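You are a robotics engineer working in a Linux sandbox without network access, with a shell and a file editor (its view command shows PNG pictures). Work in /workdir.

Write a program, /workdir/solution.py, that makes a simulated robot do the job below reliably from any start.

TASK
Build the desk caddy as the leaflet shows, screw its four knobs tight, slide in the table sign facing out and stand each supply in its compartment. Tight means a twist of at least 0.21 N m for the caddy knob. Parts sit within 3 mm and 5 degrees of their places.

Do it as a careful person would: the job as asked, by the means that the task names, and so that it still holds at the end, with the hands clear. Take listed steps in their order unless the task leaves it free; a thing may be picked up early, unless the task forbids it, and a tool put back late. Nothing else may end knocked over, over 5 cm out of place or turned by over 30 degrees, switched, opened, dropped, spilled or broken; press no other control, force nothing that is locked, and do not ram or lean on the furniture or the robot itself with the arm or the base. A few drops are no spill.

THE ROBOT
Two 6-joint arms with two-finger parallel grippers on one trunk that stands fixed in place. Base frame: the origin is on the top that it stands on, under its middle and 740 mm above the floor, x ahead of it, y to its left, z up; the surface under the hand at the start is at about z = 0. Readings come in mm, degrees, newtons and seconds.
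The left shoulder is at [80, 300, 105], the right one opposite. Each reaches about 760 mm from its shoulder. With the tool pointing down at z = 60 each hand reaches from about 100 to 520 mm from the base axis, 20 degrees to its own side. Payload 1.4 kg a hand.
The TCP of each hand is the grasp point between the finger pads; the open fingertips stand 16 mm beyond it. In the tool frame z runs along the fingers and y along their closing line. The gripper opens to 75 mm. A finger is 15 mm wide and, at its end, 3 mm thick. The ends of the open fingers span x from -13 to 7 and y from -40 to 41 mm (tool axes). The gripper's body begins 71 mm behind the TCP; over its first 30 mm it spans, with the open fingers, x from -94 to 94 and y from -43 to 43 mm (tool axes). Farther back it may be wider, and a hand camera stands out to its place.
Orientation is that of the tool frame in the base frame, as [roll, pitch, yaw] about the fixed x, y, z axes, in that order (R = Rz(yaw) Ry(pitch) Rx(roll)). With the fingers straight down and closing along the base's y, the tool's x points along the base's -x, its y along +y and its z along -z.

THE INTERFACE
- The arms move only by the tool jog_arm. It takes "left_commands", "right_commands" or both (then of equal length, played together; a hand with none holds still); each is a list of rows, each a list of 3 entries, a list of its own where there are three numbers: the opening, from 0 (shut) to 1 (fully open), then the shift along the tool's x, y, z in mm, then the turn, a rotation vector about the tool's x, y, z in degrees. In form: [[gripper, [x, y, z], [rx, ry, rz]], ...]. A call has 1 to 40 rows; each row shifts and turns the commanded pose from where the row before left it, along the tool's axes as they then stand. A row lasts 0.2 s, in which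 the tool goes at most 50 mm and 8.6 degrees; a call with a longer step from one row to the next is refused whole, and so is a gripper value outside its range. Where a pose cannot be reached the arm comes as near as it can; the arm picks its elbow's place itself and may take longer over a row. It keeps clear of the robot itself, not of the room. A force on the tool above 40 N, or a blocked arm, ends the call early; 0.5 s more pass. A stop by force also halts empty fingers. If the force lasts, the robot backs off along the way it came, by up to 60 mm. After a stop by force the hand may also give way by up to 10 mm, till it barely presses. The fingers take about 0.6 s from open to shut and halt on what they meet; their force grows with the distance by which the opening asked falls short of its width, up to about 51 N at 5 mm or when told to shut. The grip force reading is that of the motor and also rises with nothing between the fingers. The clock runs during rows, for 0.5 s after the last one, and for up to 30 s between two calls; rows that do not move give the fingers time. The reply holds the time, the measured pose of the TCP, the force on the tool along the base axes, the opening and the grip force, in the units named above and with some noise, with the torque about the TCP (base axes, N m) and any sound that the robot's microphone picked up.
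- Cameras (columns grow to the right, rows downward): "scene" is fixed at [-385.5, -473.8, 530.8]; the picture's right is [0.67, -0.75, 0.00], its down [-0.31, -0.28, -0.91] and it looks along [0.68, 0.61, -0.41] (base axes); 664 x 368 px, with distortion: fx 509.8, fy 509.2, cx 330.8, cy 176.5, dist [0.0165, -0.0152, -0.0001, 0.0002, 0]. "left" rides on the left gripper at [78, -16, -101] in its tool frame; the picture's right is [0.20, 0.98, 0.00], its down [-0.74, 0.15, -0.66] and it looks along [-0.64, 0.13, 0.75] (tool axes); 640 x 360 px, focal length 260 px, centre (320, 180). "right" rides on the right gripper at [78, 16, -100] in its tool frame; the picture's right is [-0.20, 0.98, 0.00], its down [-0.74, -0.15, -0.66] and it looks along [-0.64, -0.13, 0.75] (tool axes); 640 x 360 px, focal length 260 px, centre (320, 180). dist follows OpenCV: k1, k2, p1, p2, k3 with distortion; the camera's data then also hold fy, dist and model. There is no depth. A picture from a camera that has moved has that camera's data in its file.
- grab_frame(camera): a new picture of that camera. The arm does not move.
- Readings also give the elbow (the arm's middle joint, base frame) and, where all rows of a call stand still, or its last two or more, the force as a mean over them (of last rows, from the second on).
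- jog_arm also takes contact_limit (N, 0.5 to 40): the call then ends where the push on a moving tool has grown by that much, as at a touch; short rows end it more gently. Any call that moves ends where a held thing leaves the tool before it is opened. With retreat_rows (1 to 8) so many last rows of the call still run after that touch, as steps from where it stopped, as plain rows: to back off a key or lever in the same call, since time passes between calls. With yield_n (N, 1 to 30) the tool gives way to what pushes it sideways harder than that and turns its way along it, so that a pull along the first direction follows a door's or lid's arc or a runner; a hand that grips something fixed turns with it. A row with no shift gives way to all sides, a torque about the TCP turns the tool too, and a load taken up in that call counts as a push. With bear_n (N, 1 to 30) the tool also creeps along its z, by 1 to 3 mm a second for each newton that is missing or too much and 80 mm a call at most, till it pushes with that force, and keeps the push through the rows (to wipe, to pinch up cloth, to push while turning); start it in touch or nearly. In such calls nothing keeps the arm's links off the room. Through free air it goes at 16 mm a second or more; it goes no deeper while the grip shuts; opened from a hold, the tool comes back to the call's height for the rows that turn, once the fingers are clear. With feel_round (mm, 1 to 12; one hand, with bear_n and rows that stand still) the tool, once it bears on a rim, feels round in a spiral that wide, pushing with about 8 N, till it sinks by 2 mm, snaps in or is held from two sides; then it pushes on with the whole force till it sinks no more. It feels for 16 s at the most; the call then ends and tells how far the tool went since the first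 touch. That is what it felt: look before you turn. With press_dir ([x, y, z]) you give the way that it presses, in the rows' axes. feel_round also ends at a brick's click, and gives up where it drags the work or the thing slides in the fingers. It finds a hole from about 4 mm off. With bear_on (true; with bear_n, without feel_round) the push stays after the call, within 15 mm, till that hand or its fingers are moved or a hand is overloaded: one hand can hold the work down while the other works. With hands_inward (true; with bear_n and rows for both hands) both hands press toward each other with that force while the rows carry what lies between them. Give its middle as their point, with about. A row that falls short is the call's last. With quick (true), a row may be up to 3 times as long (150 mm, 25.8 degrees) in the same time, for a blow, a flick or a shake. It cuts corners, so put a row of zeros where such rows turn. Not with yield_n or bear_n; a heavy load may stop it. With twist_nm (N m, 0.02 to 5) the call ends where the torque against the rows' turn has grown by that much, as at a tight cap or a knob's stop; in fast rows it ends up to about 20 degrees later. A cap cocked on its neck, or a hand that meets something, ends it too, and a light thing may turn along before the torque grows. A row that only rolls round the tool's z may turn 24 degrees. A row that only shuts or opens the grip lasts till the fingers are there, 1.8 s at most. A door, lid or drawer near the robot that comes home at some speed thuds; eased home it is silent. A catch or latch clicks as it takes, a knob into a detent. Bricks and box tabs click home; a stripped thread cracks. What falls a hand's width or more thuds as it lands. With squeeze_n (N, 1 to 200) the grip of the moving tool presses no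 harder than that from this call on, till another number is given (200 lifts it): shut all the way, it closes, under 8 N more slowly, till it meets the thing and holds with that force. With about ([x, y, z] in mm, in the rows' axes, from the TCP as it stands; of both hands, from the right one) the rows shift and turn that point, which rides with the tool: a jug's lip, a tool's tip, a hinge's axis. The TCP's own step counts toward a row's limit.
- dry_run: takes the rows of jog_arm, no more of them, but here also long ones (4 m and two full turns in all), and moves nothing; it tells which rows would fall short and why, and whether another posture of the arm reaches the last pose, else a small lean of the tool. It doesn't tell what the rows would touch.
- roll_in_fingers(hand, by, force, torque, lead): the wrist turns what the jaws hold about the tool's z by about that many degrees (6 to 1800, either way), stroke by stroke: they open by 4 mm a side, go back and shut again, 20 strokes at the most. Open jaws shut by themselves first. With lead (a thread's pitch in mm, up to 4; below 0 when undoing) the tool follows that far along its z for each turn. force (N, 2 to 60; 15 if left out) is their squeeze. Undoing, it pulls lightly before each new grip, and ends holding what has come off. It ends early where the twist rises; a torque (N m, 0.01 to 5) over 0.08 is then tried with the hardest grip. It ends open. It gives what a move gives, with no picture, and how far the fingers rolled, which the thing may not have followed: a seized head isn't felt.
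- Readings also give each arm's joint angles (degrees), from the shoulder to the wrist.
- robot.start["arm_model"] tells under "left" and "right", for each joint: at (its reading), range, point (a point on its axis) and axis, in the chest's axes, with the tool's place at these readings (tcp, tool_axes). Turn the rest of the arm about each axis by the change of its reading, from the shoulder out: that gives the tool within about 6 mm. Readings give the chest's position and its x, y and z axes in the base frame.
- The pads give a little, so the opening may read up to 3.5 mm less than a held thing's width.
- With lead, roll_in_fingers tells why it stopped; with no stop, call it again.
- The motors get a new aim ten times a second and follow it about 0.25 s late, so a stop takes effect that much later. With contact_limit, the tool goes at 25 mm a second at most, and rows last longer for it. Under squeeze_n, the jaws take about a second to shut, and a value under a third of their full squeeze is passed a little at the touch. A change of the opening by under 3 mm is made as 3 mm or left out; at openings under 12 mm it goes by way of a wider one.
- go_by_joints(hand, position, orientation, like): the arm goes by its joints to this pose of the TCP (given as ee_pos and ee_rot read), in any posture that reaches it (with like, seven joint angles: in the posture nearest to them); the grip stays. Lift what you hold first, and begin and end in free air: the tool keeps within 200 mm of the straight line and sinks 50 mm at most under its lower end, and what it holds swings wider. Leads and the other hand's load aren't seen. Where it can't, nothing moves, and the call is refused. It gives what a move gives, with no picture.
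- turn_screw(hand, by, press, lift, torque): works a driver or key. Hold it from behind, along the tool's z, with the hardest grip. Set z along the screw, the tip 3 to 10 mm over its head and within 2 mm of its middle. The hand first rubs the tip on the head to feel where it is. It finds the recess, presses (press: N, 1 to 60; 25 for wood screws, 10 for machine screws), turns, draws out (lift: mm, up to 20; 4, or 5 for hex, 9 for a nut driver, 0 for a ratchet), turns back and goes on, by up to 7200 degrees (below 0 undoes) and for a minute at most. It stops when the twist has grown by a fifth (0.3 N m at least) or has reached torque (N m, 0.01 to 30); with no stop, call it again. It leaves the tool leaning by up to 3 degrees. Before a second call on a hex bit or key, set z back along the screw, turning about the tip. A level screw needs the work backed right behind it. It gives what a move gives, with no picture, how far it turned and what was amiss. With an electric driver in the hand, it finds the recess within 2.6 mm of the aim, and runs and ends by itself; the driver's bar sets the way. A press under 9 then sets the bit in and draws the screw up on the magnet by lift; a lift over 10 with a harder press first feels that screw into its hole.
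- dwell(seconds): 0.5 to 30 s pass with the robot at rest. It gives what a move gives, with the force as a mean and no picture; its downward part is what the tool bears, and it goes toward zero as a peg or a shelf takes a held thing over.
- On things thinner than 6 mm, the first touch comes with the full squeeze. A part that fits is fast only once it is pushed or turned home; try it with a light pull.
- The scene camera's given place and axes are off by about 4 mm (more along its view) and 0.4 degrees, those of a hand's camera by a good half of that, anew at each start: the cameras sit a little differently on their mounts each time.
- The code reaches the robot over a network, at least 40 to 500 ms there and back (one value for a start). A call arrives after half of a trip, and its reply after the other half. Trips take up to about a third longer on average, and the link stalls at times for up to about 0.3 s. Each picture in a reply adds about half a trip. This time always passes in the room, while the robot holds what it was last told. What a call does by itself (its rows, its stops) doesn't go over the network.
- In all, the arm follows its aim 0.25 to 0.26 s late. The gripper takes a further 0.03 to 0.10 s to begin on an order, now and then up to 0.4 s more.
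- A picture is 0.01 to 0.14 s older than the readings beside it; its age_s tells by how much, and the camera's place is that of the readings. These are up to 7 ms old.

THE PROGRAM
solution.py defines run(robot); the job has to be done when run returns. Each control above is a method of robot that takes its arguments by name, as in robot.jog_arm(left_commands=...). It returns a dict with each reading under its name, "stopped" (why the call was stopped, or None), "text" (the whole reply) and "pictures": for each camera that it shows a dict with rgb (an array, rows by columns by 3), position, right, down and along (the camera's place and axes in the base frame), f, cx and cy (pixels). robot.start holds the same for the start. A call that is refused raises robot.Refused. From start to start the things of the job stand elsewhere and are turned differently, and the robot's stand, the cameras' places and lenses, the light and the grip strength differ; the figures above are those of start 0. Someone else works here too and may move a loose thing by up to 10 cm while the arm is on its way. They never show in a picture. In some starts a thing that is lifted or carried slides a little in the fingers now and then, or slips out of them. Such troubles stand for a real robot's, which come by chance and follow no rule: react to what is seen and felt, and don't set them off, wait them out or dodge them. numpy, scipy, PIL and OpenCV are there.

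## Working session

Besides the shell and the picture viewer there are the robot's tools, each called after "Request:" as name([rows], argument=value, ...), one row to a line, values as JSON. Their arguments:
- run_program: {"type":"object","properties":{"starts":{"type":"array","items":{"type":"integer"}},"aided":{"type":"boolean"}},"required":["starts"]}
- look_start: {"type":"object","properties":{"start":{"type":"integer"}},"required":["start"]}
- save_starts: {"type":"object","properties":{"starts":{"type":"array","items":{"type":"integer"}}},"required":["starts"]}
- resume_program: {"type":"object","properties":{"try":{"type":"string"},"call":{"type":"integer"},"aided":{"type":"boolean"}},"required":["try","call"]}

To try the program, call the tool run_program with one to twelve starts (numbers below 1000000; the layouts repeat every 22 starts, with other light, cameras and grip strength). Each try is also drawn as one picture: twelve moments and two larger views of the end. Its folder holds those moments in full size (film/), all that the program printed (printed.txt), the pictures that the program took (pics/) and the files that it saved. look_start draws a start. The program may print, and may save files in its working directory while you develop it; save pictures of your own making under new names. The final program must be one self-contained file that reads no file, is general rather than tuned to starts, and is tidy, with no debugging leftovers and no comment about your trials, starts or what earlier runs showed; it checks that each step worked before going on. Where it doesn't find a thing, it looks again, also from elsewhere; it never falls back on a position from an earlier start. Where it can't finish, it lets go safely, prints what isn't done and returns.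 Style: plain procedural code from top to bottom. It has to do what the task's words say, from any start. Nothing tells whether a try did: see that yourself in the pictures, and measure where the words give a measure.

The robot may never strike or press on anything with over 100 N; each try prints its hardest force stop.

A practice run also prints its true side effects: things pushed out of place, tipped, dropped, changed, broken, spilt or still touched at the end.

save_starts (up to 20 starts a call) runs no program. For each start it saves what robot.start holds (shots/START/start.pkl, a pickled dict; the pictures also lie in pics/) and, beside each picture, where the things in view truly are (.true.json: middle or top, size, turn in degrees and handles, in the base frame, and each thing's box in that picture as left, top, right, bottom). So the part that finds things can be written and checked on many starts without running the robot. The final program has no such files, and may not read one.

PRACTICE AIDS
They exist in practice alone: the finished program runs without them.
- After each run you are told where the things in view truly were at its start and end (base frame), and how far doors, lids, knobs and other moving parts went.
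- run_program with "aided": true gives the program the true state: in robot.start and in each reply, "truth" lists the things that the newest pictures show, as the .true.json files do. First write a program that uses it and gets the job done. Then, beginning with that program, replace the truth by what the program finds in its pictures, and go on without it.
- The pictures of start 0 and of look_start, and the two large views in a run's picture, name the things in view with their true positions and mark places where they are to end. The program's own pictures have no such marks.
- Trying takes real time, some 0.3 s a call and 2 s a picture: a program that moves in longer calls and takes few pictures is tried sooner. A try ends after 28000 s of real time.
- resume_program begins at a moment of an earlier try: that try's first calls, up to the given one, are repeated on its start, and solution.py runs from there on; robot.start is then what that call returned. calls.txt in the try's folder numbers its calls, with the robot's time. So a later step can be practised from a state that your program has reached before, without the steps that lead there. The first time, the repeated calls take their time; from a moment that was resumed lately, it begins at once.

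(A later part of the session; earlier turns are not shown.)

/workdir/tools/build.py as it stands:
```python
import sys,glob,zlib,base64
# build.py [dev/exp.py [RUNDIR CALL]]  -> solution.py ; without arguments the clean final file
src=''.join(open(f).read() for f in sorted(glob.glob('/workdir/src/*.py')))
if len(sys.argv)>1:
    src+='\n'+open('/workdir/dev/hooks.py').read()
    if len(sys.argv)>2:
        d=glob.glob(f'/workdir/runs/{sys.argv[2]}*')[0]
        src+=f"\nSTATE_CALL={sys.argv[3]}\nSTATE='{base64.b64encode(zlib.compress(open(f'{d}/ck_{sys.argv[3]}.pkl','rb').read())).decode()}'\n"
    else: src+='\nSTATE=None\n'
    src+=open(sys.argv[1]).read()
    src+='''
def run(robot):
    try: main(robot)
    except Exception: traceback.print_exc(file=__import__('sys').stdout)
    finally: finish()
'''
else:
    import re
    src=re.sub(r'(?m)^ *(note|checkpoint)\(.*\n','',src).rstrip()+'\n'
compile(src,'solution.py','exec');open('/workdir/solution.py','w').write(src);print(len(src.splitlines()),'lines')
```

```bash
cd /workdir && rm -rf src_055 && cp -r src src_055 && python3 tools/build.py dev/m1.py && cat dev/m1.py
```

```text
2484 lines
def relink(job):
    job.setdefault('lead',dict.fromkeys(SIDE,np.zeros(6)));job.setdefault('aim known',dict.fromkeys(SIDE,False));job.setdefault('barred',{h:[] for h in SIDE})
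    for t in job['things']+job['racks']: t.setdefault('margin',0);t.setdefault('missing',False)
    for t in job['things']: t.setdefault('twists',[0])
    for t in job['things'][1:]:
        k=[k for k in KINDS if k['name']==t['name']][0]
        t.update({a:b for a,b in k.items() if a!='signs'})
    job['caddy']['model']=joined([(BASE,np.eye(4))]+[(t['model'],t['seat']) for t in job['things'] if is_in(t)]) if any(is_in(t) for t in job['things']) else BASE
def main(robot):
    job=new_job(Spy(robot)) if STATE is None else restore(robot)
    if STATE is not None: relink(job)
    if STATE is not None or any(attempt(job,survey) for _ in range(3)):
        for kinds in STEPS[:globals().get('LAST',99)]:
            if not do_step(job,kinds): break
    finish_job(job)
```

Request:
run_program(starts=[436,438,458,460,434,418,419,420])

```text
start 436: the program ran to its end; ended at 2482 s after 1448 calls; force stops 0; side effects: none; picture: runs/055_start436/film.png
truly, at the start (base frame, mm): caddy base middle [172.0, 474.0, 40.0], turned 76.0 degrees; corner post middle [225.0, 902.0, 33.0], turned -171.0 degrees; corner post middle [94.0, 760.0, 33.0], turned -115.0 degrees; corner post middle [269.0, 785.0, 33.0], turned -16.0 degrees; corner post middle [70.0, 673.0, 33.0], turned -13.0 degrees; red caddy wall middle [153.0, 655.0, 36.0], turned -90.0 degrees; yellow caddy wall middle [244.0, 655.0, 36.0], turned -90.0 degrees; green caddy wall middle [288.0, 655.0, 36.0], turned -90.0 degrees; blue caddy wall middle [200.0, 655.0, 36.0], turned -90.0 degrees; lower divider middle [205.0, 295.0, 35.0], turned -90.0 degrees; upper divider middle [245.0, 295.0, 35.0], turned -90.0 degrees; table sign middle [140.0, 295.0, 30.0], turned -90.0 degrees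; glue stick middle [-47.0, 228.0, 55.0], turned -86.0 degrees; glue bottle middle [349.0, 240.0, 65.0], turned 155.0 degrees; caddy knob middle [345.0, 365.0, 7.0], turned 166.0 degrees; caddy knob middle [12.0, 401.0, 7.0], turned -86.0 degrees
truly, at the end (base frame, mm): caddy base middle [296.0, 449.0, 40.0], turned 72.0 degrees; corner post middle [330.0, 381.0, 40.0], turned 71.0 degrees; corner post middle [262.0, 518.0, 40.0], turned -109.0 degrees; corner post middle [227.0, 415.0, 40.0], turned -19.0 degrees; corner post middle [364.0, 483.0, 40.0], turned 162.0 degrees; red caddy wall middle [348.0, 432.0, 41.0], turned 71.0 degrees; yellow caddy wall middle [312.0, 499.0, 41.0], turned 161.0 degrees; green caddy wall middle [246.0, 466.0, 41.0], turned -109.0 degrees; blue caddy wall middle [279.0, 400.0, 41.0], turned -18.0 degrees; lower divider middle [296.0, 449.0, 40.0], turned -109.0 degrees; upper divider middle [296.0, 449.0, 40.0], turned 162.0 degrees; crayon tube middle [309.0, 420.0, 61.0], turned 158.0 degrees; glue stick middle [327.0, 466.0, 65.0], turned 169.0 degrees; glue bottle middle [281.0, 484.0, 75.0], turned 119.0 degrees; pencil tube middle [263.0, 433.0, 66.0], turned 90.0 degrees; caddy knob middle [364.0, 483.0, 80.0], turned -11.0 degrees
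[969] Trouble: the hand has no room to turn the knob
[1033] Trouble: a pose is out of reach
[1035] Trouble: a pose is out of reach
[1264] Trouble: the crayon tube does not go in
[1278] Trouble: the crayon tube is not where it was
[1448] The caddy is built and filled.

start 438: the program ran to its end; ended at 2199 s after 1406 calls; force stops 0; side effects: none; picture: runs/055_start438/film.png
truly, at the start (base frame, mm): caddy base middle [214.0, -140.0, 40.0], turned 9.0 degrees; corner post middle [350.0, 49.0, 33.0], turned -39.0 degrees; corner post middle [106.0, 118.0, 33.0], turned -13.0 degrees; corner post middle [29.0, 157.0, 33.0], turned 148.0 degrees; corner post middle [185.0, 157.0, 33.0], turned 66.0 degrees; red caddy wall middle [153.0, 55.0, 36.0], turned -90.0 degrees; yellow caddy wall middle [244.0, 55.0, 36.0], turned -90.0 degrees; green caddy wall middle [288.0, 55.0, 36.0], turned -90.0 degrees; blue caddy wall middle [200.0, 55.0, 36.0], turned -90.0 degrees; lower divider middle [205.0, -305.0, 35.0], turned -90.0 degrees; upper divider middle [245.0, -305.0, 35.0], turned -90.0 degrees; table sign middle [140.0, -305.0, 30.0], turned -90.0 degrees; crayon tube middle [353.0, -131.0, 51.0], turned 144.0 degrees; glue stick middle [3.0, -131.0, 55.0], turned -137.0 degrees; glue bottle middle [302.0, -397.0, 65.0], turned 7.0 degrees; pencil tube middle [137.0, -394.0, 56.0], turned 116.0 degrees
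truly, at the end (base frame, mm): caddy base middle [256.0, -86.0, 40.0], turned -176.0 degrees; corner post middle [313.0, -136.0, 40.0], turned 94.0 degrees; corner post middle [306.0, -28.0, 40.0], turned -176.0 degrees; corner post middle [205.0, -144.0, 40.0], turned 4.0 degrees; yellow caddy wall middle [204.0, -90.0, 41.0], turned -86.0 degrees; green caddy wall middle [259.0, -138.0, 41.0], turned 4.0 degrees; blue caddy wall middle [308.0, -83.0, 41.0], turned 94.0 degrees; lower divider middle [256.0, -86.0, 40.0], turned -176.0 degrees; upper divider middle [255.0, -86.0, 40.0], turned 94.0 degrees; table sign middle [251.0, -28.0, 63.0], turned -176.0 degrees; crayon tube middle [277.0, -60.0, 61.0], turned 71.0 degrees; glue stick middle [225.0, -63.0, 65.0], turned -179.0 degrees; glue bottle middle [229.0, -114.0, 75.0], turned 85.0 degrees; pencil tube middle [282.0, -109.0, 66.0], turned 30.0 degrees; caddy knob middle [313.0, -136.0, 80.0], turned -119.0 degrees; caddy knob middle [306.0, -28.0, 80.0], turned -177.0 degrees
[256] Trouble: there is no free way
[770] Trouble: the hand does not settle over the knob
[780] Trouble: the hand does not settle over the knob
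[1049] Trouble: the table sign does not sit in the fingers as it should
[1050] Trouble: stopped in row 3 (right hand): the held thing left the tool
[1054] Trouble: the table sign does not sit in the fingers as it should
[1165] Trouble: there is no free way
[1406] The caddy is built and filled.

start 458: the program ran to its end; ended at 2505 s after 1322 calls; force stops 0; side effects: none; picture: runs/055_start458/film.png
truly, at the start (base frame, mm): caddy base middle [172.0, 474.0, 40.0], turned 76.0 degrees; corner post middle [225.0, 902.0, 33.0], turned -171.0 degrees; corner post middle [94.0, 760.0, 33.0], turned -115.0 degrees; corner post middle [269.0, 785.0, 33.0], turned -16.0 degrees; corner post middle [70.0, 673.0, 33.0], turned -13.0 degrees; red caddy wall middle [153.0, 655.0, 36.0], turned -90.0 degrees; yellow caddy wall middle [244.0, 655.0, 36.0], turned -90.0 degrees; green caddy wall middle [288.0, 655.0, 36.0], turned -90.0 degrees; blue caddy wall middle [200.0, 655.0, 36.0], turned -90.0 degrees; lower divider middle [205.0, 295.0, 35.0], turned -90.0 degrees; table sign middle [140.0, 295.0, 30.0], turned -90.0 degrees; crayon tube middle [147.0, 199.0, 51.0], turned -133.0 degrees; glue stick middle [-47.0, 228.0, 55.0], turned -86.0 degrees; glue bottle middle [349.0, 240.0, 65.0], turned 155.0 degrees; pencil tube middle [280.0, 98.0, 56.0], turned 19.0 degrees; caddy knob middle [345.0, 365.0, 7.0], turned 166.0 degrees
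truly, at the end (base frame, mm): caddy base middle [30.0, 519.0, 40.0], turned 147.0 degrees; corner post middle [105.0, 535.0, 40.0], turned 146.0 degrees; corner post middle [-45.0, 504.0, 40.0], turned -34.0 degrees; corner post middle [46.0, 445.0, 40.0], turned 57.0 degrees; red caddy wall middle [60.0, 565.0, 41.0], turned 146.0 degrees; yellow caddy wall middle [-14.0, 548.0, 41.0], turned -124.0 degrees; green caddy wall middle [2.0, 476.0, 41.0], turned -33.0 degrees; blue caddy wall middle [74.0, 491.0, 41.0], turned 57.0 degrees; lower divider middle [30.0, 520.0, 40.0], turned 147.0 degrees; upper divider middle [30.0, 520.0, 40.0], turned 57.0 degrees; table sign middle [62.0, 568.0, 63.0], turned 146.0 degrees; crayon tube middle [65.0, 526.0, 61.0], turned -16.0 degrees; glue stick middle [24.0, 552.0, 65.0], turned -118.0 degrees; glue bottle middle [-4.0, 509.0, 75.0], turned -149.0 degrees; pencil tube middle [38.0, 483.0, 66.0], turned 166.0 degrees; caddy knob middle [105.0, 535.0, 80.0], turned -53.0 degrees
[1128] Trouble: stopped in row 5 (left hand): the held thing left the tool
[1322] The caddy is built and filled.

start 460: the program ran to its end; ended at 2362 s after 1343 calls; force stops 0; side effects: none; picture: runs/055_start460/film.png
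truly, at the start (base frame, mm): caddy base middle [214.0, -140.0, 40.0], turned 9.0 degrees; corner post middle [350.0, 49.0, 33.0], turned -39.0 degrees; corner post middle [106.0, 118.0, 33.0], turned -13.0 degrees; corner post middle [29.0, 157.0, 33.0], turned 148.0 degrees; corner post middle [185.0, 157.0, 33.0], turned 66.0 degrees; red caddy wall middle [153.0, 55.0, 36.0], turned -90.0 degrees; yellow caddy wall middle [244.0, 55.0, 36.0], turned -90.0 degrees; green caddy wall middle [288.0, 55.0, 36.0], turned -90.0 degrees; blue caddy wall middle [200.0, 55.0, 36.0], turned -90.0 degrees; lower divider middle [205.0, -305.0, 35.0], turned -90.0 degrees; upper divider middle [245.0, -305.0, 35.0], turned -90.0 degrees; table sign middle [140.0, -305.0, 30.0], turned -90.0 degrees; crayon tube middle [353.0, -131.0, 51.0], turned 144.0 degrees; glue stick middle [3.0, -131.0, 55.0], turned -137.0 degrees; glue bottle middle [302.0, -397.0, 65.0], turned 7.0 degrees; pencil tube middle [137.0, -394.0, 56.0], turned 116.0 degrees
truly, at the end (base frame, mm): caddy base middle [144.0, -115.0, 40.0], turned 95.0 degrees; corner post middle [95.0, -173.0, 40.0], turned 4.0 degrees; corner post middle [203.0, -165.0, 40.0], turned 95.0 degrees; corner post middle [86.0, -65.0, 40.0], turned -86.0 degrees; red caddy wall middle [199.0, -111.0, 41.0], turned 95.0 degrees; yellow caddy wall middle [140.0, -63.0, 41.0], turned -176.0 degrees; green caddy wall middle [93.0, -120.0, 41.0], turned -85.0 degrees; blue caddy wall middle [148.0, -167.0, 41.0], turned 4.0 degrees; lower divider middle [144.0, -116.0, 40.0], turned -86.0 degrees; upper divider middle [144.0, -116.0, 40.0], turned -176.0 degrees; table sign middle [202.0, -110.0, 63.0], turned 94.0 degrees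; crayon tube middle [170.0, -140.0, 61.0], turned -92.0 degrees; glue stick middle [167.0, -85.0, 65.0], turned 140.0 degrees; glue bottle middle [117.0, -94.0, 75.0], turned 101.0 degrees; pencil tube middle [120.0, -144.0, 66.0], turned -89.0 degrees; caddy knob middle [86.0, -66.0, 80.0], turned -104.0 degrees
[803] Trouble: the hand does not settle over the knob
[811] Trouble: the hand does not settle over the knob
[997] Trouble: a pose is out of reach
[1343] The caddy is built and filled.

start 434: the program ran to its end; ended at 2291 s after 1379 calls; force stops 0; side effects: none; picture: runs/055_start434/film.png
truly, at the start (base frame, mm): caddy base middle [143.0, 1.0, 40.0], turned 178.0 degrees; corner post middle [30.0, 122.0, 33.0], turned 167.0 degrees; corner post middle [353.0, 37.0, 33.0], turned 132.0 degrees; corner post middle [311.0, 422.0, 33.0], turned -122.0 degrees; corner post middle [403.0, 263.0, 33.0], turned 179.0 degrees; red caddy wall middle [203.0, 155.0, 36.0], turned -90.0 degrees; yellow caddy wall middle [294.0, 155.0, 36.0], turned -90.0 degrees; green caddy wall middle [338.0, 155.0, 36.0], turned -90.0 degrees; blue caddy wall middle [250.0, 155.0, 36.0], turned -90.0 degrees; lower divider middle [255.0, -205.0, 35.0], turned -90.0 degrees; upper divider middle [295.0, -205.0, 35.0], turned -90.0 degrees; table sign middle [190.0, -205.0, 30.0], turned -90.0 degrees; crayon tube middle [250.0, -321.0, 51.0], turned -32.0 degrees; glue stick middle [393.0, -283.0, 55.0], turned 130.0 degrees; glue bottle middle [262.0, -81.0, 65.0], turned 87.0 degrees; pencil tube middle [429.0, -393.0, 56.0], turned 2.0 degrees
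truly, at the end (base frame, mm): caddy base middle [177.0, -33.0, 40.0], turned 107.0 degrees; corner post middle [213.0, 35.0, 40.0], turned -163.0 degrees; corner post middle [141.0, -100.0, 40.0], turned 17.0 degrees; corner post middle [110.0, 4.0, 40.0], turned -73.0 degrees; red caddy wall middle [230.0, -17.0, 41.0], turned 107.0 degrees; yellow caddy wall middle [162.0, 17.0, 41.0], turned -163.0 degrees; green caddy wall middle [128.0, -48.0, 41.0], turned -73.0 degrees; blue caddy wall middle [192.0, -82.0, 41.0], turned 17.0 degrees; lower divider middle [177.0, -32.0, 40.0], turned 107.0 degrees; upper divider middle [177.0, -33.0, 40.0], turned -163.0 degrees; table sign middle [233.0, -16.0, 63.0], turned 107.0 degrees; crayon tube middle [208.0, -48.0, 61.0], turned -104.0 degrees; glue stick middle [193.0, 3.0, 65.0], turned -153.0 degrees; glue bottle middle [144.0, -12.0, 75.0], turned 74.0 degrees; pencil tube middle [154.0, -69.0, 66.0], turned 109.0 degrees; caddy knob middle [141.0, -100.0, 80.0], turned -27.0 degrees
[575] Trouble: the knob's thread has not caught
[1379] The caddy is built and filled.

start 418: the program ran to its end; ended at 2039 s after 1278 calls; force stops 0; side effects: none; picture: runs/055_start418/film.png
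truly, at the start (base frame, mm): caddy base middle [263.0, 215.0, 40.0], turned 87.0 degrees; corner post middle [234.0, 522.0, 33.0], turned 33.0 degrees; corner post middle [325.0, 504.0, 33.0], turned 103.0 degrees; corner post middle [297.0, 580.0, 33.0], turned -103.0 degrees; corner post middle [320.0, 632.0, 33.0], turned 33.0 degrees; red caddy wall middle [203.0, 405.0, 36.0], turned -90.0 degrees; yellow caddy wall middle [294.0, 405.0, 36.0], turned -90.0 degrees; green caddy wall middle [338.0, 405.0, 36.0], turned -90.0 degrees; blue caddy wall middle [250.0, 405.0, 36.0], turned -90.0 degrees; lower divider middle [255.0, 45.0, 35.0], turned -90.0 degrees; upper divider middle [295.0, 45.0, 35.0], turned -90.0 degrees; table sign middle [190.0, 45.0, 30.0], turned -90.0 degrees; crayon tube middle [364.0, 60.0, 51.0], turned 76.0 degrees; glue stick middle [125.0, -156.0, 55.0], turned -11.0 degrees; glue bottle middle [73.0, 125.0, 65.0], turned -99.0 degrees; pencil tube middle [219.0, -61.0, 56.0], turned 62.0 degrees
truly, at the end (base frame, mm): caddy base middle [256.0, 203.0, 40.0], turned 21.0 degrees; corner post middle [326.0, 171.0, 40.0], turned 110.0 degrees; corner post middle [224.0, 133.0, 40.0], turned 20.0 degrees; corner post middle [287.0, 272.0, 40.0], turned -160.0 degrees; corner post middle [186.0, 234.0, 40.0], turned -70.0 degrees; red caddy wall middle [275.0, 151.0, 41.0], turned 21.0 degrees; yellow caddy wall middle [304.0, 221.0, 41.0], turned 111.0 degrees; green caddy wall middle [237.0, 252.0, 41.0], turned -159.0 degrees; blue caddy wall middle [207.0, 184.0, 41.0], turned -69.0 degrees; lower divider middle [256.0, 203.0, 40.0], turned 21.0 degrees; upper divider middle [255.0, 203.0, 40.0], turned -69.0 degrees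; table sign middle [276.0, 148.0, 63.0], turned 21.0 degrees; crayon tube middle [240.0, 170.0, 61.0], turned 97.0 degrees; glue stick middle [288.0, 185.0, 65.0], turned -65.0 degrees; glue bottle middle [270.0, 235.0, 75.0], turned -1.0 degrees; pencil tube middle [221.0, 218.0, 66.0], turned 83.0 degrees
[548] Trouble: the knob's thread has not caught
[562] Trouble: the knob's thread has not caught
[1000] Trouble: a pose is out of reach
[1002] Trouble: a pose is out of reach
[1019] Trouble: a pose is out of reach
[1021] Trouble: a pose is out of reach
[1042] Trouble: a pose is out of reach
[1278] The caddy is built and filled.

start 419: the program ran to its end; ended at 2276 s after 1206 calls; force stops 0; side effects: none; picture: runs/055_start419/film.png
truly, at the start (base frame, mm): caddy base middle [253.0, -191.0, 40.0], turned -105.0 degrees; corner post middle [91.0, -115.0, 33.0], turned 30.0 degrees; corner post middle [141.0, 173.0, 33.0], turned 91.0 degrees; corner post middle [245.0, 131.0, 33.0], turned 111.0 degrees; corner post middle [347.0, -75.0, 33.0], turned 108.0 degrees; red caddy wall middle [203.0, 5.0, 36.0], turned -90.0 degrees; yellow caddy wall middle [294.0, 5.0, 36.0], turned -90.0 degrees; green caddy wall middle [338.0, 5.0, 36.0], turned -90.0 degrees; blue caddy wall middle [250.0, 5.0, 36.0], turned -90.0 degrees; lower divider middle [255.0, -355.0, 35.0], turned -90.0 degrees; upper divider middle [295.0, -355.0, 35.0], turned -90.0 degrees; table sign middle [190.0, -355.0, 30.0], turned -90.0 degrees; crayon tube middle [168.0, -454.0, 51.0], turned 129.0 degrees; glue stick middle [374.0, -379.0, 55.0], turned -103.0 degrees; glue bottle middle [100.0, -418.0, 65.0], turned -37.0 degrees; pencil tube middle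 [456.0, -368.0, 56.0], turned 81.0 degrees
truly, at the end (base frame, mm): caddy base middle [268.0, -168.0, 40.0], turned 73.0 degrees; corner post middle [304.0, -236.0, 40.0], turned 72.0 degrees; corner post middle [336.0, -133.0, 40.0], turned 163.0 degrees; corner post middle [200.0, -203.0, 40.0], turned -17.0 degrees; corner post middle [233.0, -100.0, 40.0], turned -107.0 degrees; red caddy wall middle [321.0, -185.0, 41.0], turned 73.0 degrees; yellow caddy wall middle [283.0, -118.0, 41.0], turned 163.0 degrees; green caddy wall middle [218.0, -152.0, 41.0], turned -107.0 degrees; blue caddy wall middle [253.0, -218.0, 41.0], turned -18.0 degrees; lower divider middle [268.0, -168.0, 40.0], turned -107.0 degrees; crayon tube middle [283.0, -201.0, 61.0], turned -22.0 degrees; glue stick middle [301.0, -156.0, 65.0], turned -46.0 degrees; glue bottle middle [251.0, -139.0, 75.0], turned 25.0 degrees; pencil tube middle [237.0, -185.0, 66.0], turned 153.0 degrees; caddy knob middle [304.0, -236.0, 80.0], turned 75.0 degrees; caddy knob middle [201.0, -204.0, 80.0], turned 96.0 degrees
[1206] The caddy is built and filled.

start 420: the program ran to its end; ended at 2307 s after 1313 calls; force stops 0; side effects: none; picture: runs/055_start420/film.png
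truly, at the start (base frame, mm): caddy base middle [278.0, -180.0, 40.0], turned 100.0 degrees; corner post middle [126.0, 36.0, 33.0], turned -101.0 degrees; corner post middle [412.0, -51.0, 33.0], turned 168.0 degrees; corner post middle [178.0, 112.0, 33.0], turned -153.0 degrees; corner post middle [417.0, 74.0, 33.0], turned 68.0 degrees; red caddy wall middle [203.0, 5.0, 36.0], turned -90.0 degrees; yellow caddy wall middle [294.0, 5.0, 36.0], turned -90.0 degrees; green caddy wall middle [338.0, 5.0, 36.0], turned -90.0 degrees; blue caddy wall middle [250.0, 5.0, 36.0], turned -90.0 degrees; lower divider middle [255.0, -355.0, 35.0], turned -90.0 degrees; upper divider middle [295.0, -355.0, 35.0], turned -90.0 degrees; crayon tube middle [349.0, -464.0, 51.0], turned 164.0 degrees; glue stick middle [265.0, -526.0, 55.0], turned 3.0 degrees; glue bottle middle [432.0, -410.0, 65.0], turned 125.0 degrees; pencil tube middle [412.0, -510.0, 56.0], turned 168.0 degrees; caddy knob middle [133.0, -218.0, 7.0], turned -127.0 degrees
truly, at the end (base frame, mm): caddy base middle [281.0, -167.0, 40.0], turned 75.0 degrees; corner post middle [243.0, -100.0, 40.0], turned -105.0 degrees; corner post middle [319.0, -233.0, 40.0], turned 75.0 degrees; corner post middle [347.0, -129.0, 40.0], turned 164.0 degrees; corner post middle [215.0, -205.0, 40.0], turned -16.0 degrees; red caddy wall middle [334.0, -181.0, 41.0], turned 75.0 degrees; yellow caddy wall middle [294.0, -116.0, 41.0], turned 164.0 degrees; green caddy wall middle [231.0, -153.0, 41.0], turned -105.0 degrees; blue caddy wall middle [267.0, -217.0, 41.0], turned -15.0 degrees; lower divider middle [281.0, -167.0, 40.0], turned -105.0 degrees; upper divider middle [281.0, -167.0, 40.0], turned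 165.0 degrees; table sign middle [337.0, -182.0, 63.0], turned 75.0 degrees; crayon tube middle [300.0, -196.0, 61.0], turned -60.0 degrees; glue stick middle [313.0, -152.0, 65.0], turned -27.0 degrees; glue bottle middle [262.0, -136.0, 75.0], turned 66.0 degrees; pencil tube middle [247.0, -185.0, 66.0], turned -117.0 degrees
[1101] Trouble: the hand does not settle over the table sign
[1313] The caddy is built and filled.
```

View /workdir/runs/055_start438/film.png

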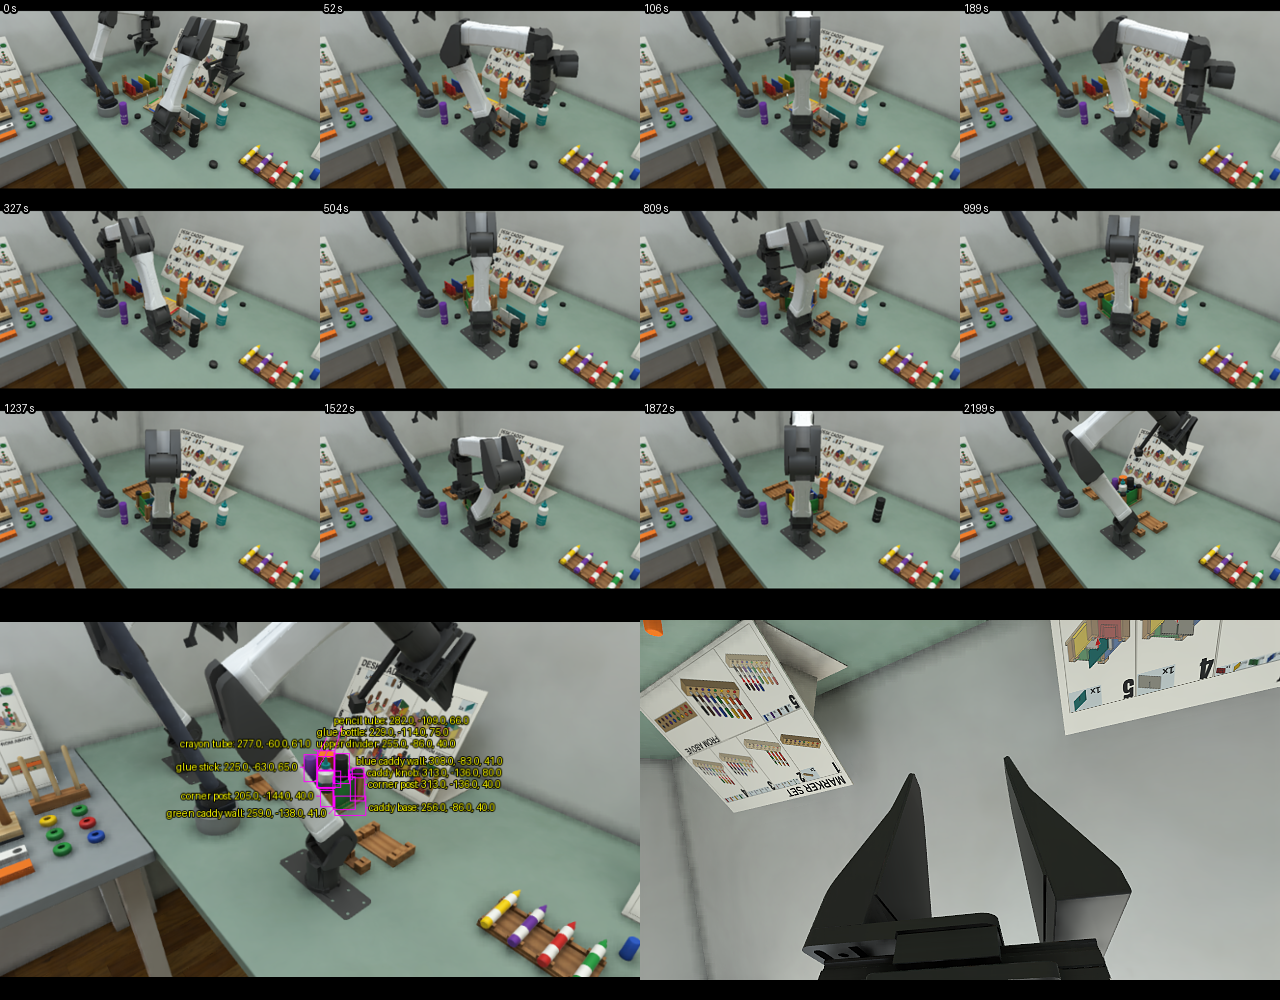

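```bash
cd /workdir; ls runs/055_start438 | grep -v "^ck_" ; ls runs/055_start438/film; cat tools/nt.sh; bash tools/nt.sh 055_start438 1035 1075 "lag\|settle" 170 | head -60
```

```text
calls.txt
film
film.png
log.pkl
notes.txt
pics
printed.txt
solution.py
00_0s.png
01_52s.png
02_106s.png
03_189s.png
04_327s.png
05_504s.png
06_809s.png
07_999s.png
08_1237s.png
09_1522s.png
10_1872s.png
11_2199s.png
#!/bin/bash
# nt.sh RUNDIR FROM TO [exclude pattern] : notes between two calls
awk -v a=$2 -v b=$3 '{c=substr($1,2)+0; if(c>=a&&c<=b) print}' /workdir/runs/$1/notes.txt | grep -v -E "${4:-^$}" | sed -E 's/  +/ /g; s/\[ /[/g; s/ \]/]/g' | cut -c1-${5:-150}
[1037 1556s] locate caddy 0.81 0.73 [-1.11 2.26 -0.38 -0.26 -0.69 -4.53]
[1037 1556s] CHECKPOINT before table sign
[1037 1556s] direct table sign 7.27
[1037 1556s] choice building_plans build right table sign 24.06 [0. -58.45 38.] 0.0
[1040 1559s] signs [0. -2.87] [0. -4.62]
[1040 1559s] locate table sign 0.95 0.99 [2.09 -2.12 -1.02 -0.16 0.01 -0.14]
[1041 1559s] reach miss [-1.88 -1.43 -22.3 0.18 -16.87 -0.09]
[1042 1562s] lag [-0.44 0.26 0.27 0.37 0.33 -0.52] [0.35 0.15 -0.82]
[1043 1562s] signs [0. -3.] [0. -7.49]
[1043 1562s] locate table sign 0.96 0.98 [1.25 0.94 0.25 0.07 -0.36 0.05]
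[1043 1562s] reach miss [-0.43 1.29 -0.66 -0.68 -0.44 -0.17]
[1044 1563s] settle [0.64 0.24 0.28 0.5 -0.12 0.06]
[1045 1563s] signs [0. -0.57] [0. -10.49]
[1045 1563s] locate table sign 0.97 0.97 [-0.53 -1.35 0.89 -1.57 -0.07 0.3]
[1045 1563s] at grasp [0.9 0.21 1.28 1.85 -0.23 0.91]
[1046 1566s] width 3.0 4.64
[1049 1569s] in hand table sign 0.0 0.0 [-2.15 -0.42 0.51 -0.31 -0.22 1.53] [-2.15 -0.42 0.51 -0.31 -0.22 1.53]
[1049 1569s] Trouble: the table sign does not sit in the fingers as it should
[1050 1570s] STOPPED jog_arm stopped in row 3 (right hand): the held thing left the tool; the commanded pose is now the measured one
[1050 1570s] Trouble: stopped in row 3 (right hand): the held thing left the tool
[1050 1570s] CHECKPOINT before table sign
[1050 1570s] direct table sign 1.76
[1050 1570s] choice building_plans build right table sign 21.78 [0. -58.45 38.] 0.0
[1054 1578s] locate caddy 0.81 0.64 [-0.58 -0.02 1.35 0.37 0.47 -0.18]
[1054 1578s] in hand table sign 0.0 0.0 [1.75 0.27 0.19 1.57 0.39 0.02] [1.75 0.27 0.19 1.57 0.39 0.02]
[1054 1578s] Trouble: the table sign does not sit in the fingers as it should
[1055 1580s] CHECKPOINT before table sign
```

```bash
cd /workdir && bash tools/nt.sh 055_start438 1055 1110 "lag|settle|signs" 150 | head -60; echo; bash tools/nt.sh 055_start458 1110 1150 "lag|settle|signs" 150 | head -50; cat dev/x2.py
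```

```text
[1055 1580s] CHECKPOINT before table sign
[1077 1603s] likely table sign 0.62 [140. -304.] 140.0
[1077 1603s] likely table sign 0.56 [278. 98.] 170.0
[1077 1603s] likely table sign 0.53 [260. -538.] 60.0
[1077 1603s] likely table sign 0.52 [152. -340.] 80.0
[1077 1603s] likely table sign 0.46 [200. -334.] 140.0
[1077 1603s] likely table sign 0.45 [278. 14.] 100.0
[1077 1603s] locate table sign 0.66 0.12 [17.94 10.66 -1.31 0.66 0.32 -139.62]
[1077 1603s] locate table sign 0.52 0.22 [14.42 -12.44 0.34 0.95 0.02 -29.22]
[1077 1603s] locate table sign 0.34 0.28 [9.74 1.02 -0.39 -0.7 0. -165.74]
[1077 1603s] locate table sign 0.55 0.23 [11.18 -4.37 -1.3 -0.93 0.06 -29.12]
[1077 1603s] confirm table sign [140. -304.] [0 0 0 0]
[1077 1603s] locate table sign 0.26 0.07 [17.22 21.16 -3.82 0.08 -0.04 5.95]
[1077 1603s] confirm table sign [278. 98.] [0]
[1077 1603s] locate table sign 0.34 0.2 [11.69 13.01 -0.06 -0.05 -0.01 26.14]
[1077 1603s] locate table sign 0.42 0.12 [24.67 14.59 0.7 -1.32 -0.41 -170.45]
[1077 1603s] confirm table sign [260. -538.] [0 0]
[1077 1603s] locate table sign 0.64 0.28 [13.83 6.96 -1.68 0.09 -1. -162.12]
[1077 1603s] locate table sign 0.79 0.83 [20.9 14.66 0.02 1.46 0.34 9.86]
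[1077 1603s] locate table sign 0.62 0.5 [15.56 -1.41 -0.39 1.4 -0.01 -0.42]
[1077 1603s] locate table sign 0.55 0.49 [3.82 -10.58 -1.62 0.57 -0.36 -15.74]
[1077 1603s] confirm table sign [142.64 -305.34] [0. 0.66 0.31 0.27]
[1077 1603s] locate table sign 0.44 0.09 [3.67 -18.51 2.99 -0.61 -0.28 -134.75]
[1077 1603s] locate table sign 0.53 0.15 [16.21 -22.83 -2.67 -0. -0.13 -138.1]
[1077 1603s] locate table sign 0.69 0.08 [-14.25 -45.51 -5.79 0.89 0.16 -137.27]
[1077 1603s] confirm table sign [200. -334.] [0 0 0]
[1077 1603s] locate table sign 0.38 0.13 [5.14 1.38 0. -0.01 -0.34 3.36]
[1077 1603s] locate table sign 0.01 0.2 [-8.42 -10.89 -0.02 0. 0. -1.71]
[1077 1603s] locate table sign 0.25 0.07 [-10.68 14.7 0.24 0.07 0.03 -14.03]
[1077 1603s] locate table sign 0.23 0.11 [-6.6 5.79 -0.01 -0.01 0.02 4.41]
[1077 1603s] locate table sign 0.2 0.11 [24.02 9.01 -0.09 0.02 0.02 12.45]
[1077 1603s] confirm table sign [278. 14.] [0 0 0 0 0]
[1105 1633s] likely table sign 0.56 [146. -286.] 110.0
[1105 1633s] likely table sign 0.54 [140. -322.] -130.0
[1105 1633s] likely table sign 0.54 [200. -538.] -50.0
[1105 1633s] likely table sign 0.46 [254. -334.] -140.0
[1105 1633s] likely table sign 0.45 [134. 86.] -100.0
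[1105 1633s] likely table sign 0.45 [266. -538.] 50.0
[1105 1633s] locate table sign 0.79 0.46 [-20.2 11.16 -5.16 1.36 -1.3 159.85]
[1105 1633s] locate table sign 0.8 0.87 [-5.41 -1.64 -0.11 -0.87 0.13 2.75]
[1105 1633s] locate table sign 0.94 0.5 [0.79 -1.14 -1.92 -2.23 -0.68 -1.31]
[1105 1633s] locate table sign 0.86 0.55 [-1.47 2.65 1.04 -0.32 -0.57 -0.96]
[1105 1633s] locate table sign 0.91 0.59 [0.05 -1.36 -0.26 -1.25 -0.42 -0.54]
[1105 1633s] locate table sign 0.88 0.5 [1.03 3.36 -0.24 -1.81 -0.45 -0.04]
[1105 1633s] confirm table sign [141.61 -306.56] [0.37 0.69 0.46 0.48 0.53 0.44]
[1105 1633s] locate table sign 0.67 0.48 [-10.96 -4.72 -2.1 1.93 -0.25 39.48]
[1105 1633s] locate table sign 0.8 0.87 [-7.21 -2.7 -0.08 -0.87 0.14 3.14]
[1105 1633s] locate table sign 0.87 0.55 [0.44 -1.45 -0.31 -0.8 -0.28 -1.85]
[1105 1633s] locate table sign 0.87 0.51 [-0.16 3.39 -0.19 -1.74 -0.49 0.31]
[1105 1633s] locate table sign 0.84 0.58 [-2.24 1.05 0.29 -1. -0.46 -0.12]
[1105 1633s] locate table sign 0.6 0.86 [-8.28 2.92 0.31 -1.88 0.42 0.98]
[1105 1633s] confirm table sign [143.3 -306.2] [0.32 0.7 0.48 0.44 0.48 0.52]
[1105 1633s] locate table sign 0.0 0.0 [-44.93 -16.41 -0.7 0.12 0.03 128.96]
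[1105 1633s] locate table sign 0.41 0.16 [-24.99 5.81 1.1 -0.11 -0.01 -112.97]
[1105 1633s] locate table sign 0.57 0.29 [-52.42 19.93 -0.6 0.93 2.14 150.65]
[1105 1633s] locate table sign 0.28 0.04 [-55.67 46.64 -0.56 -0.22 0.32 146.96]
[1105 1633s] locate table sign 0.39 0.27 [-8.98 15.52 -0.46 0.09 0.21 172.97]
[1105 1633s] confirm table sign [200. -538.] [0 0 0 0 0]
[1105 1633s] locate table sign 0.33 0.06 [16.27 -29.67 -0.81 0.18 -0.03 144.77]
[1105 1633s] locate table sign 0.54 0.07 [11.22 -21.88 -1.29 0.56 -0.17 140.35]

[1110 2025s] locate table sign 0.9 0.99 [1.81 -1.39 0.29 -0.5 -0.39 0.25]
[1111 2025s] CHECKPOINT before table sign
[1111 2025s] direct table sign 5.69
[1111 2025s] choice building_plans build left table sign 24.06 [0. -58.45 38.] -180.0
[1114 2033s] locate table sign 0.87 0.97 [-0.92 -0.64 0.09 0.11 0.16 -0.04]
[1115 2033s] CHECKPOINT before table sign
[1115 2033s] direct table sign 6.21
[1115 2033s] choice building_plans build left table sign 35.27 [0. -58.45 38.] -180.0
[1118 2045s] locate table sign 0.94 0.98 [0.64 0.59 0.05 -0.04 -0.34 0.25]
[1119 2045s] reach miss [-0.39 0.67 -20.06 0.14 -21.4 0.27]
[1121 2049s] locate table sign 0.84 0.97 [-0.24 0.83 0.79 0.25 0.5 -0.31]
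[1121 2049s] reach miss [-0.57 1.74 1.97 -0.56 0.8 -0.48]
[1123 2051s] locate table sign 0.83 0.97 [0.33 0.68 0.83 0.8 -0.62 0.19]
[1123 2051s] reach miss [0.81 -0.42 -0.01 -0.41 -0.63 -0.01]
[1125 2054s] locate table sign 0.87 0.99 [-0.47 -0.78 -0.76 -0.82 0.74 -0.3]
[1125 2054s] at grasp [-1.4 -0.07 -0.1 0.71 0.34 0.25]
[1126 2057s] width 2.7 4.64
[1128 2061s] STOPPED jog_arm stopped in row 5 (left hand): the held thing left the tool; the commanded pose is now the measured one
[1128 2061s] Trouble: stopped in row 5 (left hand): the held thing left the tool
[1129 2062s] CHECKPOINT before table sign
[1150 2094s] likely table sign 0.58 [140. 296.] 100.0
[1150 2094s] likely table sign 0.58 [236. 338.] -10.0
[1150 2094s] likely table sign 0.49 [278. 590.] 120.0
[1150 2094s] likely table sign 0.46 [266. 674.] 150.0
[1150 2094s] likely table sign 0.44 [200. 332.] 50.0
[1150 2094s] likely table sign 0.43 [194. 674.] 140.0
[1150 2094s] locate table sign 0.88 0.98 [-2.72 0.5 -1.8 -0.26 0.43 170.13]
[1150 2094s] locate table sign 0.55 0.4 [9.38 -8.58 -1.82 -0.1 -0.14 -19.13]
[1150 2094s] locate table sign 0.98 0.42 [-7.63 0.83 -0.87 0.73 -0.32 9.93]
[1150 2094s] locate table sign 0.81 0.93 [0.36 2.13 -0.26 0.11 0.19 0.33]
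[1150 2094s] locate table sign 0.48 0.31 [0.34 0.79 -0.23 0.71 -0.89 -1.18]
[1150 2094s] confirm table sign [139.63 292.88] [0.87 0.22 0.41 0.75 0.15]
[1150 2094s] locate table sign 0.44 0.21 [-10.61 -13.73 0.2 -0.18 0.45 -163.46]
[1150 2094s] locate table sign 0.68 0.18 [-34.63 -36.88 -0.81 0.18 -0.11 -172.81]
[1150 2094s] confirm table sign [236. 338.] [0 0]
[1150 2094s] locate table sign 0.45 0.26 [-1.93 25.99 -0.52 -0.05 0.25 -12.64]
[1150 2094s] locate table sign 0.37 0.26 [-21.02 22.15 -0.06 0.11 -0.25 -17.36]
[1150 2094s] locate table sign 0.4 0.24 [-31.38 46.83 -0.29 -0.1 -0.11 -13.59]
[1150 2094s] confirm table sign [278. 590.] [0 0 0]
[1150 2094s] locate table sign 0.55 0.13 [10.4 27.89 -1. 0.08 -0.26 30.03]
[1150 2094s] locate table sign 0.75 0.15 [-14.15 52.99 4.5 0.48 0.23 29.41]
[1150 2094s] locate table sign 0.68 0.16 [-9.41 65.02 -1.13 -0.09 0.05 1.99]
[1150 2094s] confirm table sign [266. 674.] [0 0 0]
[1150 2094s] locate table sign 0.8 0.58 [-23.56 -10.96 -0.72 0.18 -1.47 -139.89]
[1150 2094s] locate table sign 0.22 0.12 [0.76 10.55 0.2 0.22 0.25 -28.41]
[1150 2094s] locate table sign 0.51 0.15 [2.01 18.55 1.18 0.18 0.03 -96.26]
[1150 2094s] confirm table sign [193.25 306.9] [0.47 0. 0.]
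[1150 2094s] locate table sign 0.55 0.1 [-4.75 21.27 -0.64 0.06 -0.16 43.18]
[1150 2094s] locate table sign 0.86 0.13 [-18.29 52.85 4.11 0.69 0.12 39.15]
[1150 2094s] confirm table sign [194. 674.] [0 0]
exec(open('/workdir/dev/off.py').read())
r,a,b,h=sys.argv[1],int(sys.argv[2]),int(sys.argv[3]),sys.argv[4]
for l in log(r):
    if l[0]=='call' and a<=l[1]<=b:
        rd=l[-1] if isinstance(l[-1],dict) else None
        t=rd and rd.get('text','')
        extra=''
        if t and ('out of reach' in t or 'fall short' in t): extra=t[:330].replace('\n',' | ')
        if rd and rd.get(h+'_joint angles'):
            q=np.delete(rd[h+'_joint angles'],2); print(l[1],l[2],q, rd.get(h+'_ee_pos'),'zones',gap_to_zones(h,q,rd[h+'_gripper_width']).round(1),extra)
        elif extra: print(l[1],l[2],extra)
```

```bash
cd /workdir && for r in 436 438 458 460; do echo == $r; awk '/before table sign/{f=1} /before glue bottle/{f=0} f' runs/055_start$r/notes.txt | grep -E "direct|choice|width|Trouble|in hand|at grasp" | grep -v "in hand.* 0\.[6-9]" | sed -E 's/  +/ /g; s/\[ /[/g; s/ \]/]/g' | cut -c1-150 | head -32; done
```

```text
== 436
[1063 1732s] direct table sign inf
[1063 1732s] choice clearing_plans slide_caddy left green wall 10.0 [235.33 490.59 -0.17] -137.61
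[1072 1764s] width 7.5 8.8
[1077 1771s] direct table sign inf
[1077 1771s] choice building_plans slide_caddy left blue wall 10.0 [233.65 487.21 0.09] -58.63
[1085 1794s] width 7.1 8.8
[1090 1805s] direct table sign 6.15
[1090 1805s] choice building_plans build left table sign 34.32 [0. -58.45 38.] 0.0
[1100 1822s] at grasp [-0.3 0.45 0.6 -0.14 0.51 -0.2]
[1101 1824s] width 2.0 3.83
== 438
[1021 1530s] direct table sign inf
[1021 1530s] choice building_plans slide_caddy right green wall 10.0 [203.78 -106.36 -0.15] -81.57
[1032 1549s] width 7.6 8.8
[1037 1556s] direct table sign 7.27
[1037 1556s] choice building_plans build right table sign 24.06 [0. -58.45 38.] 0.0
[1045 1563s] at grasp [0.9 0.21 1.28 1.85 -0.23 0.91]
[1046 1566s] width 3.0 4.64
[1049 1569s] in hand table sign 0.0 0.0 [-2.15 -0.42 0.51 -0.31 -0.22 1.53] [-2.15 -0.42 0.51 -0.31 -0.22 1.53]
[1049 1569s] Trouble: the table sign does not sit in the fingers as it should
[1050 1570s] Trouble: stopped in row 3 (right hand): the held thing left the tool
[1050 1570s] direct table sign 1.76
[1050 1570s] choice building_plans build right table sign 21.78 [0. -58.45 38.] 0.0
[1054 1578s] in hand table sign 0.0 0.0 [1.75 0.27 0.19 1.57 0.39 0.02] [1.75 0.27 0.19 1.57 0.39 0.02]
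[1054 1578s] Trouble: the table sign does not sit in the fingers as it should
[1105 1633s] direct table sign 9.32
[1105 1633s] choice building_plans build right table sign 28.41 [0. -58.45 38.] 0.0
[1109 1653s] direct table sign 11.91
[1109 1653s] choice building_plans slide_caddy right yellow wall 10.0 [200.82 -109.7 0.96] 106.93
[1119 1676s] width 7.2 8.8
[1124 1682s] direct table sign 9.93
[1124 1682s] choice building_plans build right table sign 22.53 [0. -58.45 38.] 0.0
[1128 1688s] direct table sign inf
[1128 1688s] choice clearing_plans relay right pencil tube 15.0 [392.89 -418.67 0.] 92.63
[1138 1712s] at grasp [-0.94 0.85 -0.36 -0.19 -0.46 0.12]
[1139 1715s] width 33.1 35.0
[1155 1736s] direct table sign 6.2
[1155 1736s] choice building_plans build right table sign 22.53 [0. -58.45 38.] -180.0
[1165 1736s] Trouble: there is no free way
[1166 1741s] direct table sign 7.05
[1166 1741s] choice building_plans build right table sign 22.0 [0. -58.45 38.] -180.0
[1170 1751s] direct table sign 7.86
[1170 1751s] choice building_plans build right table sign 24.06 [0. -58.45 38.] -180.0
== 458
[1093 1971s] direct table sign 8.1
[1093 1971s] choice building_plans slide_caddy left green wall 10.0 [29.54 513.77 0.37] -32.15
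[1102 2006s] width 7.5 8.8
[1107 2018s] direct table sign 4.91
[1107 2018s] choice building_plans build left table sign 28.41 [0. -58.45 38.] -180.0
[1111 2025s] direct table sign 5.69
[1111 2025s] choice building_plans build left table sign 24.06 [0. -58.45 38.] -180.0
[1115 2033s] direct table sign 6.21
[1115 2033s] choice building_plans build left table sign 35.27 [0. -58.45 38.] -180.0
[1125 2054s] at grasp [-1.4 -0.07 -0.1 0.71 0.34 0.25]
[1126 2057s] width 2.7 4.64
[1128 2061s] Trouble: stopped in row 5 (left hand): the held thing left the tool
[1150 2094s] direct table sign 8.98
[1150 2094s] choice building_plans build left table sign 24.06 [0. -58.45 38.] -180.0
[1156 2126s] direct table sign 9.04
[1156 2126s] choice building_plans build left table sign 34.32 [0. -58.45 38.] -180.0
[1164 2158s] at grasp [0.48 -0.07 -0.94 -0.36 0.97 -0.29]
[1165 2160s] width 2.0 3.83
== 460
[1127 1970s] direct table sign inf
[1127 1970s] choice building_plans slide_caddy right green wall 10.0 [121.04 -120.08 1.52] 107.56
[1136 1993s] width 7.5 8.8
[1141 2003s] direct table sign inf
[1141 2003s] choice clearing_plans slide_caddy right yellow wall 10.0 [148.3 -81.32 -0.26] 82.16
[1149 2023s] width 7.5 8.8
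[1154 2031s] direct table sign inf
[1154 2031s] choice building_plans slide_caddy right green wall 10.0 [145.49 -118.24 0.1] 95.46
[1162 2046s] width 4.4 8.8
[1167 2053s] direct table sign 6.99
[1167 2053s] choice building_plans build right table sign 24.06 [0. -58.45 38.] -180.0
[1177 2064s] at grasp [1.73 -0.11 0.69 1.51 -1.03 0.82]
[1178 2067s] width 3.1 4.64
[1181 2071s] in hand table sign 0.58 0.58 [-2.38 -0.74 -0.36 -0.53 3.09 -0.63] [-2.38 -0.74 -0.36 -0.53 3.09 -0.63]
[1184 2079s] in hand table sign 0.53 0.53 [-1.47 0.09 0.55 0.09 1.84 0.35] [-1.47 -0.62 0.56 -0.41 1.84 -0.3]
```

```bash
cd /workdir && cat dev/hooks.py | head -60; python3 dev/x2.py 055_start458 1105 1165 left | grep -v "grab\|jog_arm.*zones [0-9.-]* $" | cut -c1-330 | head -20;  python3 dev/x2.py 055_start438 1105 1185 right | grep -v "grab\|jog_arm.*zones [0-9.-]* $" | cut -c1-330 | head -24
```

```text
# ---- dev hooks
import pickle,time,base64,zlib,traceback
np.set_printoptions(precision=2,suppress=True,linewidth=190)
LOG=[];DEV=dict(calls=0,t0=time.time(),t=0,ck=[])
import builtins
NOTES=open('notes.txt','w')
def note(*a):
    builtins.print(f"[{DEV['calls']} {DEV['t']:.0f}s]",*[round(float(x),2) if isinstance(x,(float,np.floating)) else x for x in a],file=NOTES,flush=True)
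def print(*a):
    note(*a);builtins.print(f"[{DEV['calls']}]",*a)
def strip(job): return {k:v for k,v in job.items() if k not in('robot','views')}
def checkpoint(job,name):
    j=strip(job);j['reading']={k:v for k,v in j['reading'].items() if k!='pictures'}
    pickle.dump(j,open(f"ck_{DEV['calls']}.pkl",'wb'));note('CHECKPOINT',name)
class Spy:
    Refused=None
    def __init__(s,robot): s.r=robot;s.start=robot.start;s.Refused=robot.Refused;LOG.append(('start',robot.start))
    def __getattr__(s,n):
        f=getattr(s.r,n)
        def g(**k):
            DEV['calls']+=1;r=f(**k);DEV['t']=r.get('t',DEV['t'])
            if r.get('truth') is not None: DEV['truth']=r['truth']
            if r.get('stopped'): note('STOPPED',n,r['stopped'][:150])
            LOG.append(('call',DEV['calls'],n,k,{a:b for a,b in r.items() if a!='pictures'}))
            return r
        return g
_look=look
def look(job,hand):
    v=_look(job,hand)
    LOG.append(('view',DEV['calls'],dict(png=cv2.imencode('.png',v['rgb'].astype(np.uint8))[1],f=v['focal'],c=v['centre'],hand=hand,tint=job['tint'][hand],free=v['free'],joints=v['joints'],width=job['reading'][hand+'_gripper_width'],tool=v['tool'],camera=v['camera'],
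        things=[{k:(x.copy() if isinstance(x,np.ndarray) else x) for k,x in t.items() if k!='model'} for t in job['things']])))
    return v
_drive=drive
def drive(job,hand,path,rest=1,**o):
    a=job['aim'][hand].copy();q0=motor_joints(job,hand);r=_drive(job,hand,path,rest,**o)
    LOG.append(('drive',DEV['calls'],hand,a,np.array(path),q0,motor_joints(job,hand),o,r));return r
def truth(name): return [(t['centre'],t.get('yaw'),t.get('tilt')) for t in DEV.get('truth',[]) if name in t['name']]
def finish():
    pickle.dump(LOG,open('log.pkl','wb'));note('real time',time.time()-DEV['t0'])
def restore(robot):
    job=pickle.loads(zlib.decompress(base64.b64decode(STATE)));job['robot']=Spy(robot);job['views']=[];DEV['calls']=STATE_CALL;return job
1111 dry_run left hand would fall short: row 3 (row 3: the arm would meet the robot's body; short by 6.0 mm and 0.0 degrees; another posture of the arm reaches the last pose)
1115 dry_run left hand would fall short: row 4 (row 4: the arm would meet the robot's body; short by 4.0 mm and 0.0 degrees; another posture of the arm reaches the last pose)
1130 go_by_joints [-52.6  -8.6 129.3  85.9  77.7  37.6] [161.9, 331.7, 102.1] zones 33.9 
1156 dry_run left hand would fall short: row 4 (row 4: the arm would meet the robot's body; short by 12.0 mm and 0.0 degrees; another posture of the arm reaches the last pose)
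1109 dry_run right hand would fall short: row 4 (row 4: the arm would meet the robot's body; short by 8.0 mm and 0.0 degrees; another posture of the arm reaches the last pose)
1156 dry_run right hand would fall short: row 18 (row 18: the arm would meet the robot's body; short by 7.0 mm and 1.0 degrees; no clear posture reaches the last pose from here)
1157 dry_run right hand would fall short: row 21 (row 21: the arm would meet the robot's body; short by 11.0 mm and 1.0 degrees; no clear posture reaches the last pose from here)
1158 dry_run right hand would fall short: row 25 (row 25: the arm would meet the robot's body; short by 9.0 mm and 1.0 degrees; no clear posture reaches the last pose from here)
1159 dry_run right hand would fall short: row 21 (row 21: the arm would meet the robot's body; short by 11.0 mm and 1.0 degrees; no clear posture reaches the last pose from here)
1160 dry_run right hand would fall short: row 27 (row 27: the arm would meet the robot's body; short by 5.0 mm and 1.0 degrees; no clear posture reaches the last pose from here)
1161 dry_run right hand would fall short: row 25 (row 25: the arm would meet the robot's body; short by 9.0 mm and 1.0 degrees; no clear posture reaches the last pose from here)
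1162 dry_run right hand would fall short: row 20 (row 20: the arm would meet the robot's body; short by 5.0 mm and 0.0 degrees; no clear posture reaches the last pose from here)
1163 dry_run right hand would fall short: row 28 (row 28: the arm would meet the robot's body; short by 6.0 mm and 1.0 degrees; no clear posture reaches the last pose from here)
1164 dry_run right hand would fall short: row 29 (row 29: the arm would meet the robot's body; short by 10.0 mm and 1.0 degrees; no clear posture reaches the last pose from here)
1165 dry_run right hand would fall short: row 17 (row 17: the arm would meet the robot's body; short by 7.0 mm and 3.0 degrees; no clear posture reaches the last pose from here)
1170 dry_run right hand would fall short: row 4 (row 4: the arm would meet the robot's body; short by 8.0 mm and 0.0 degrees; another posture of the arm reaches the last pose)
```

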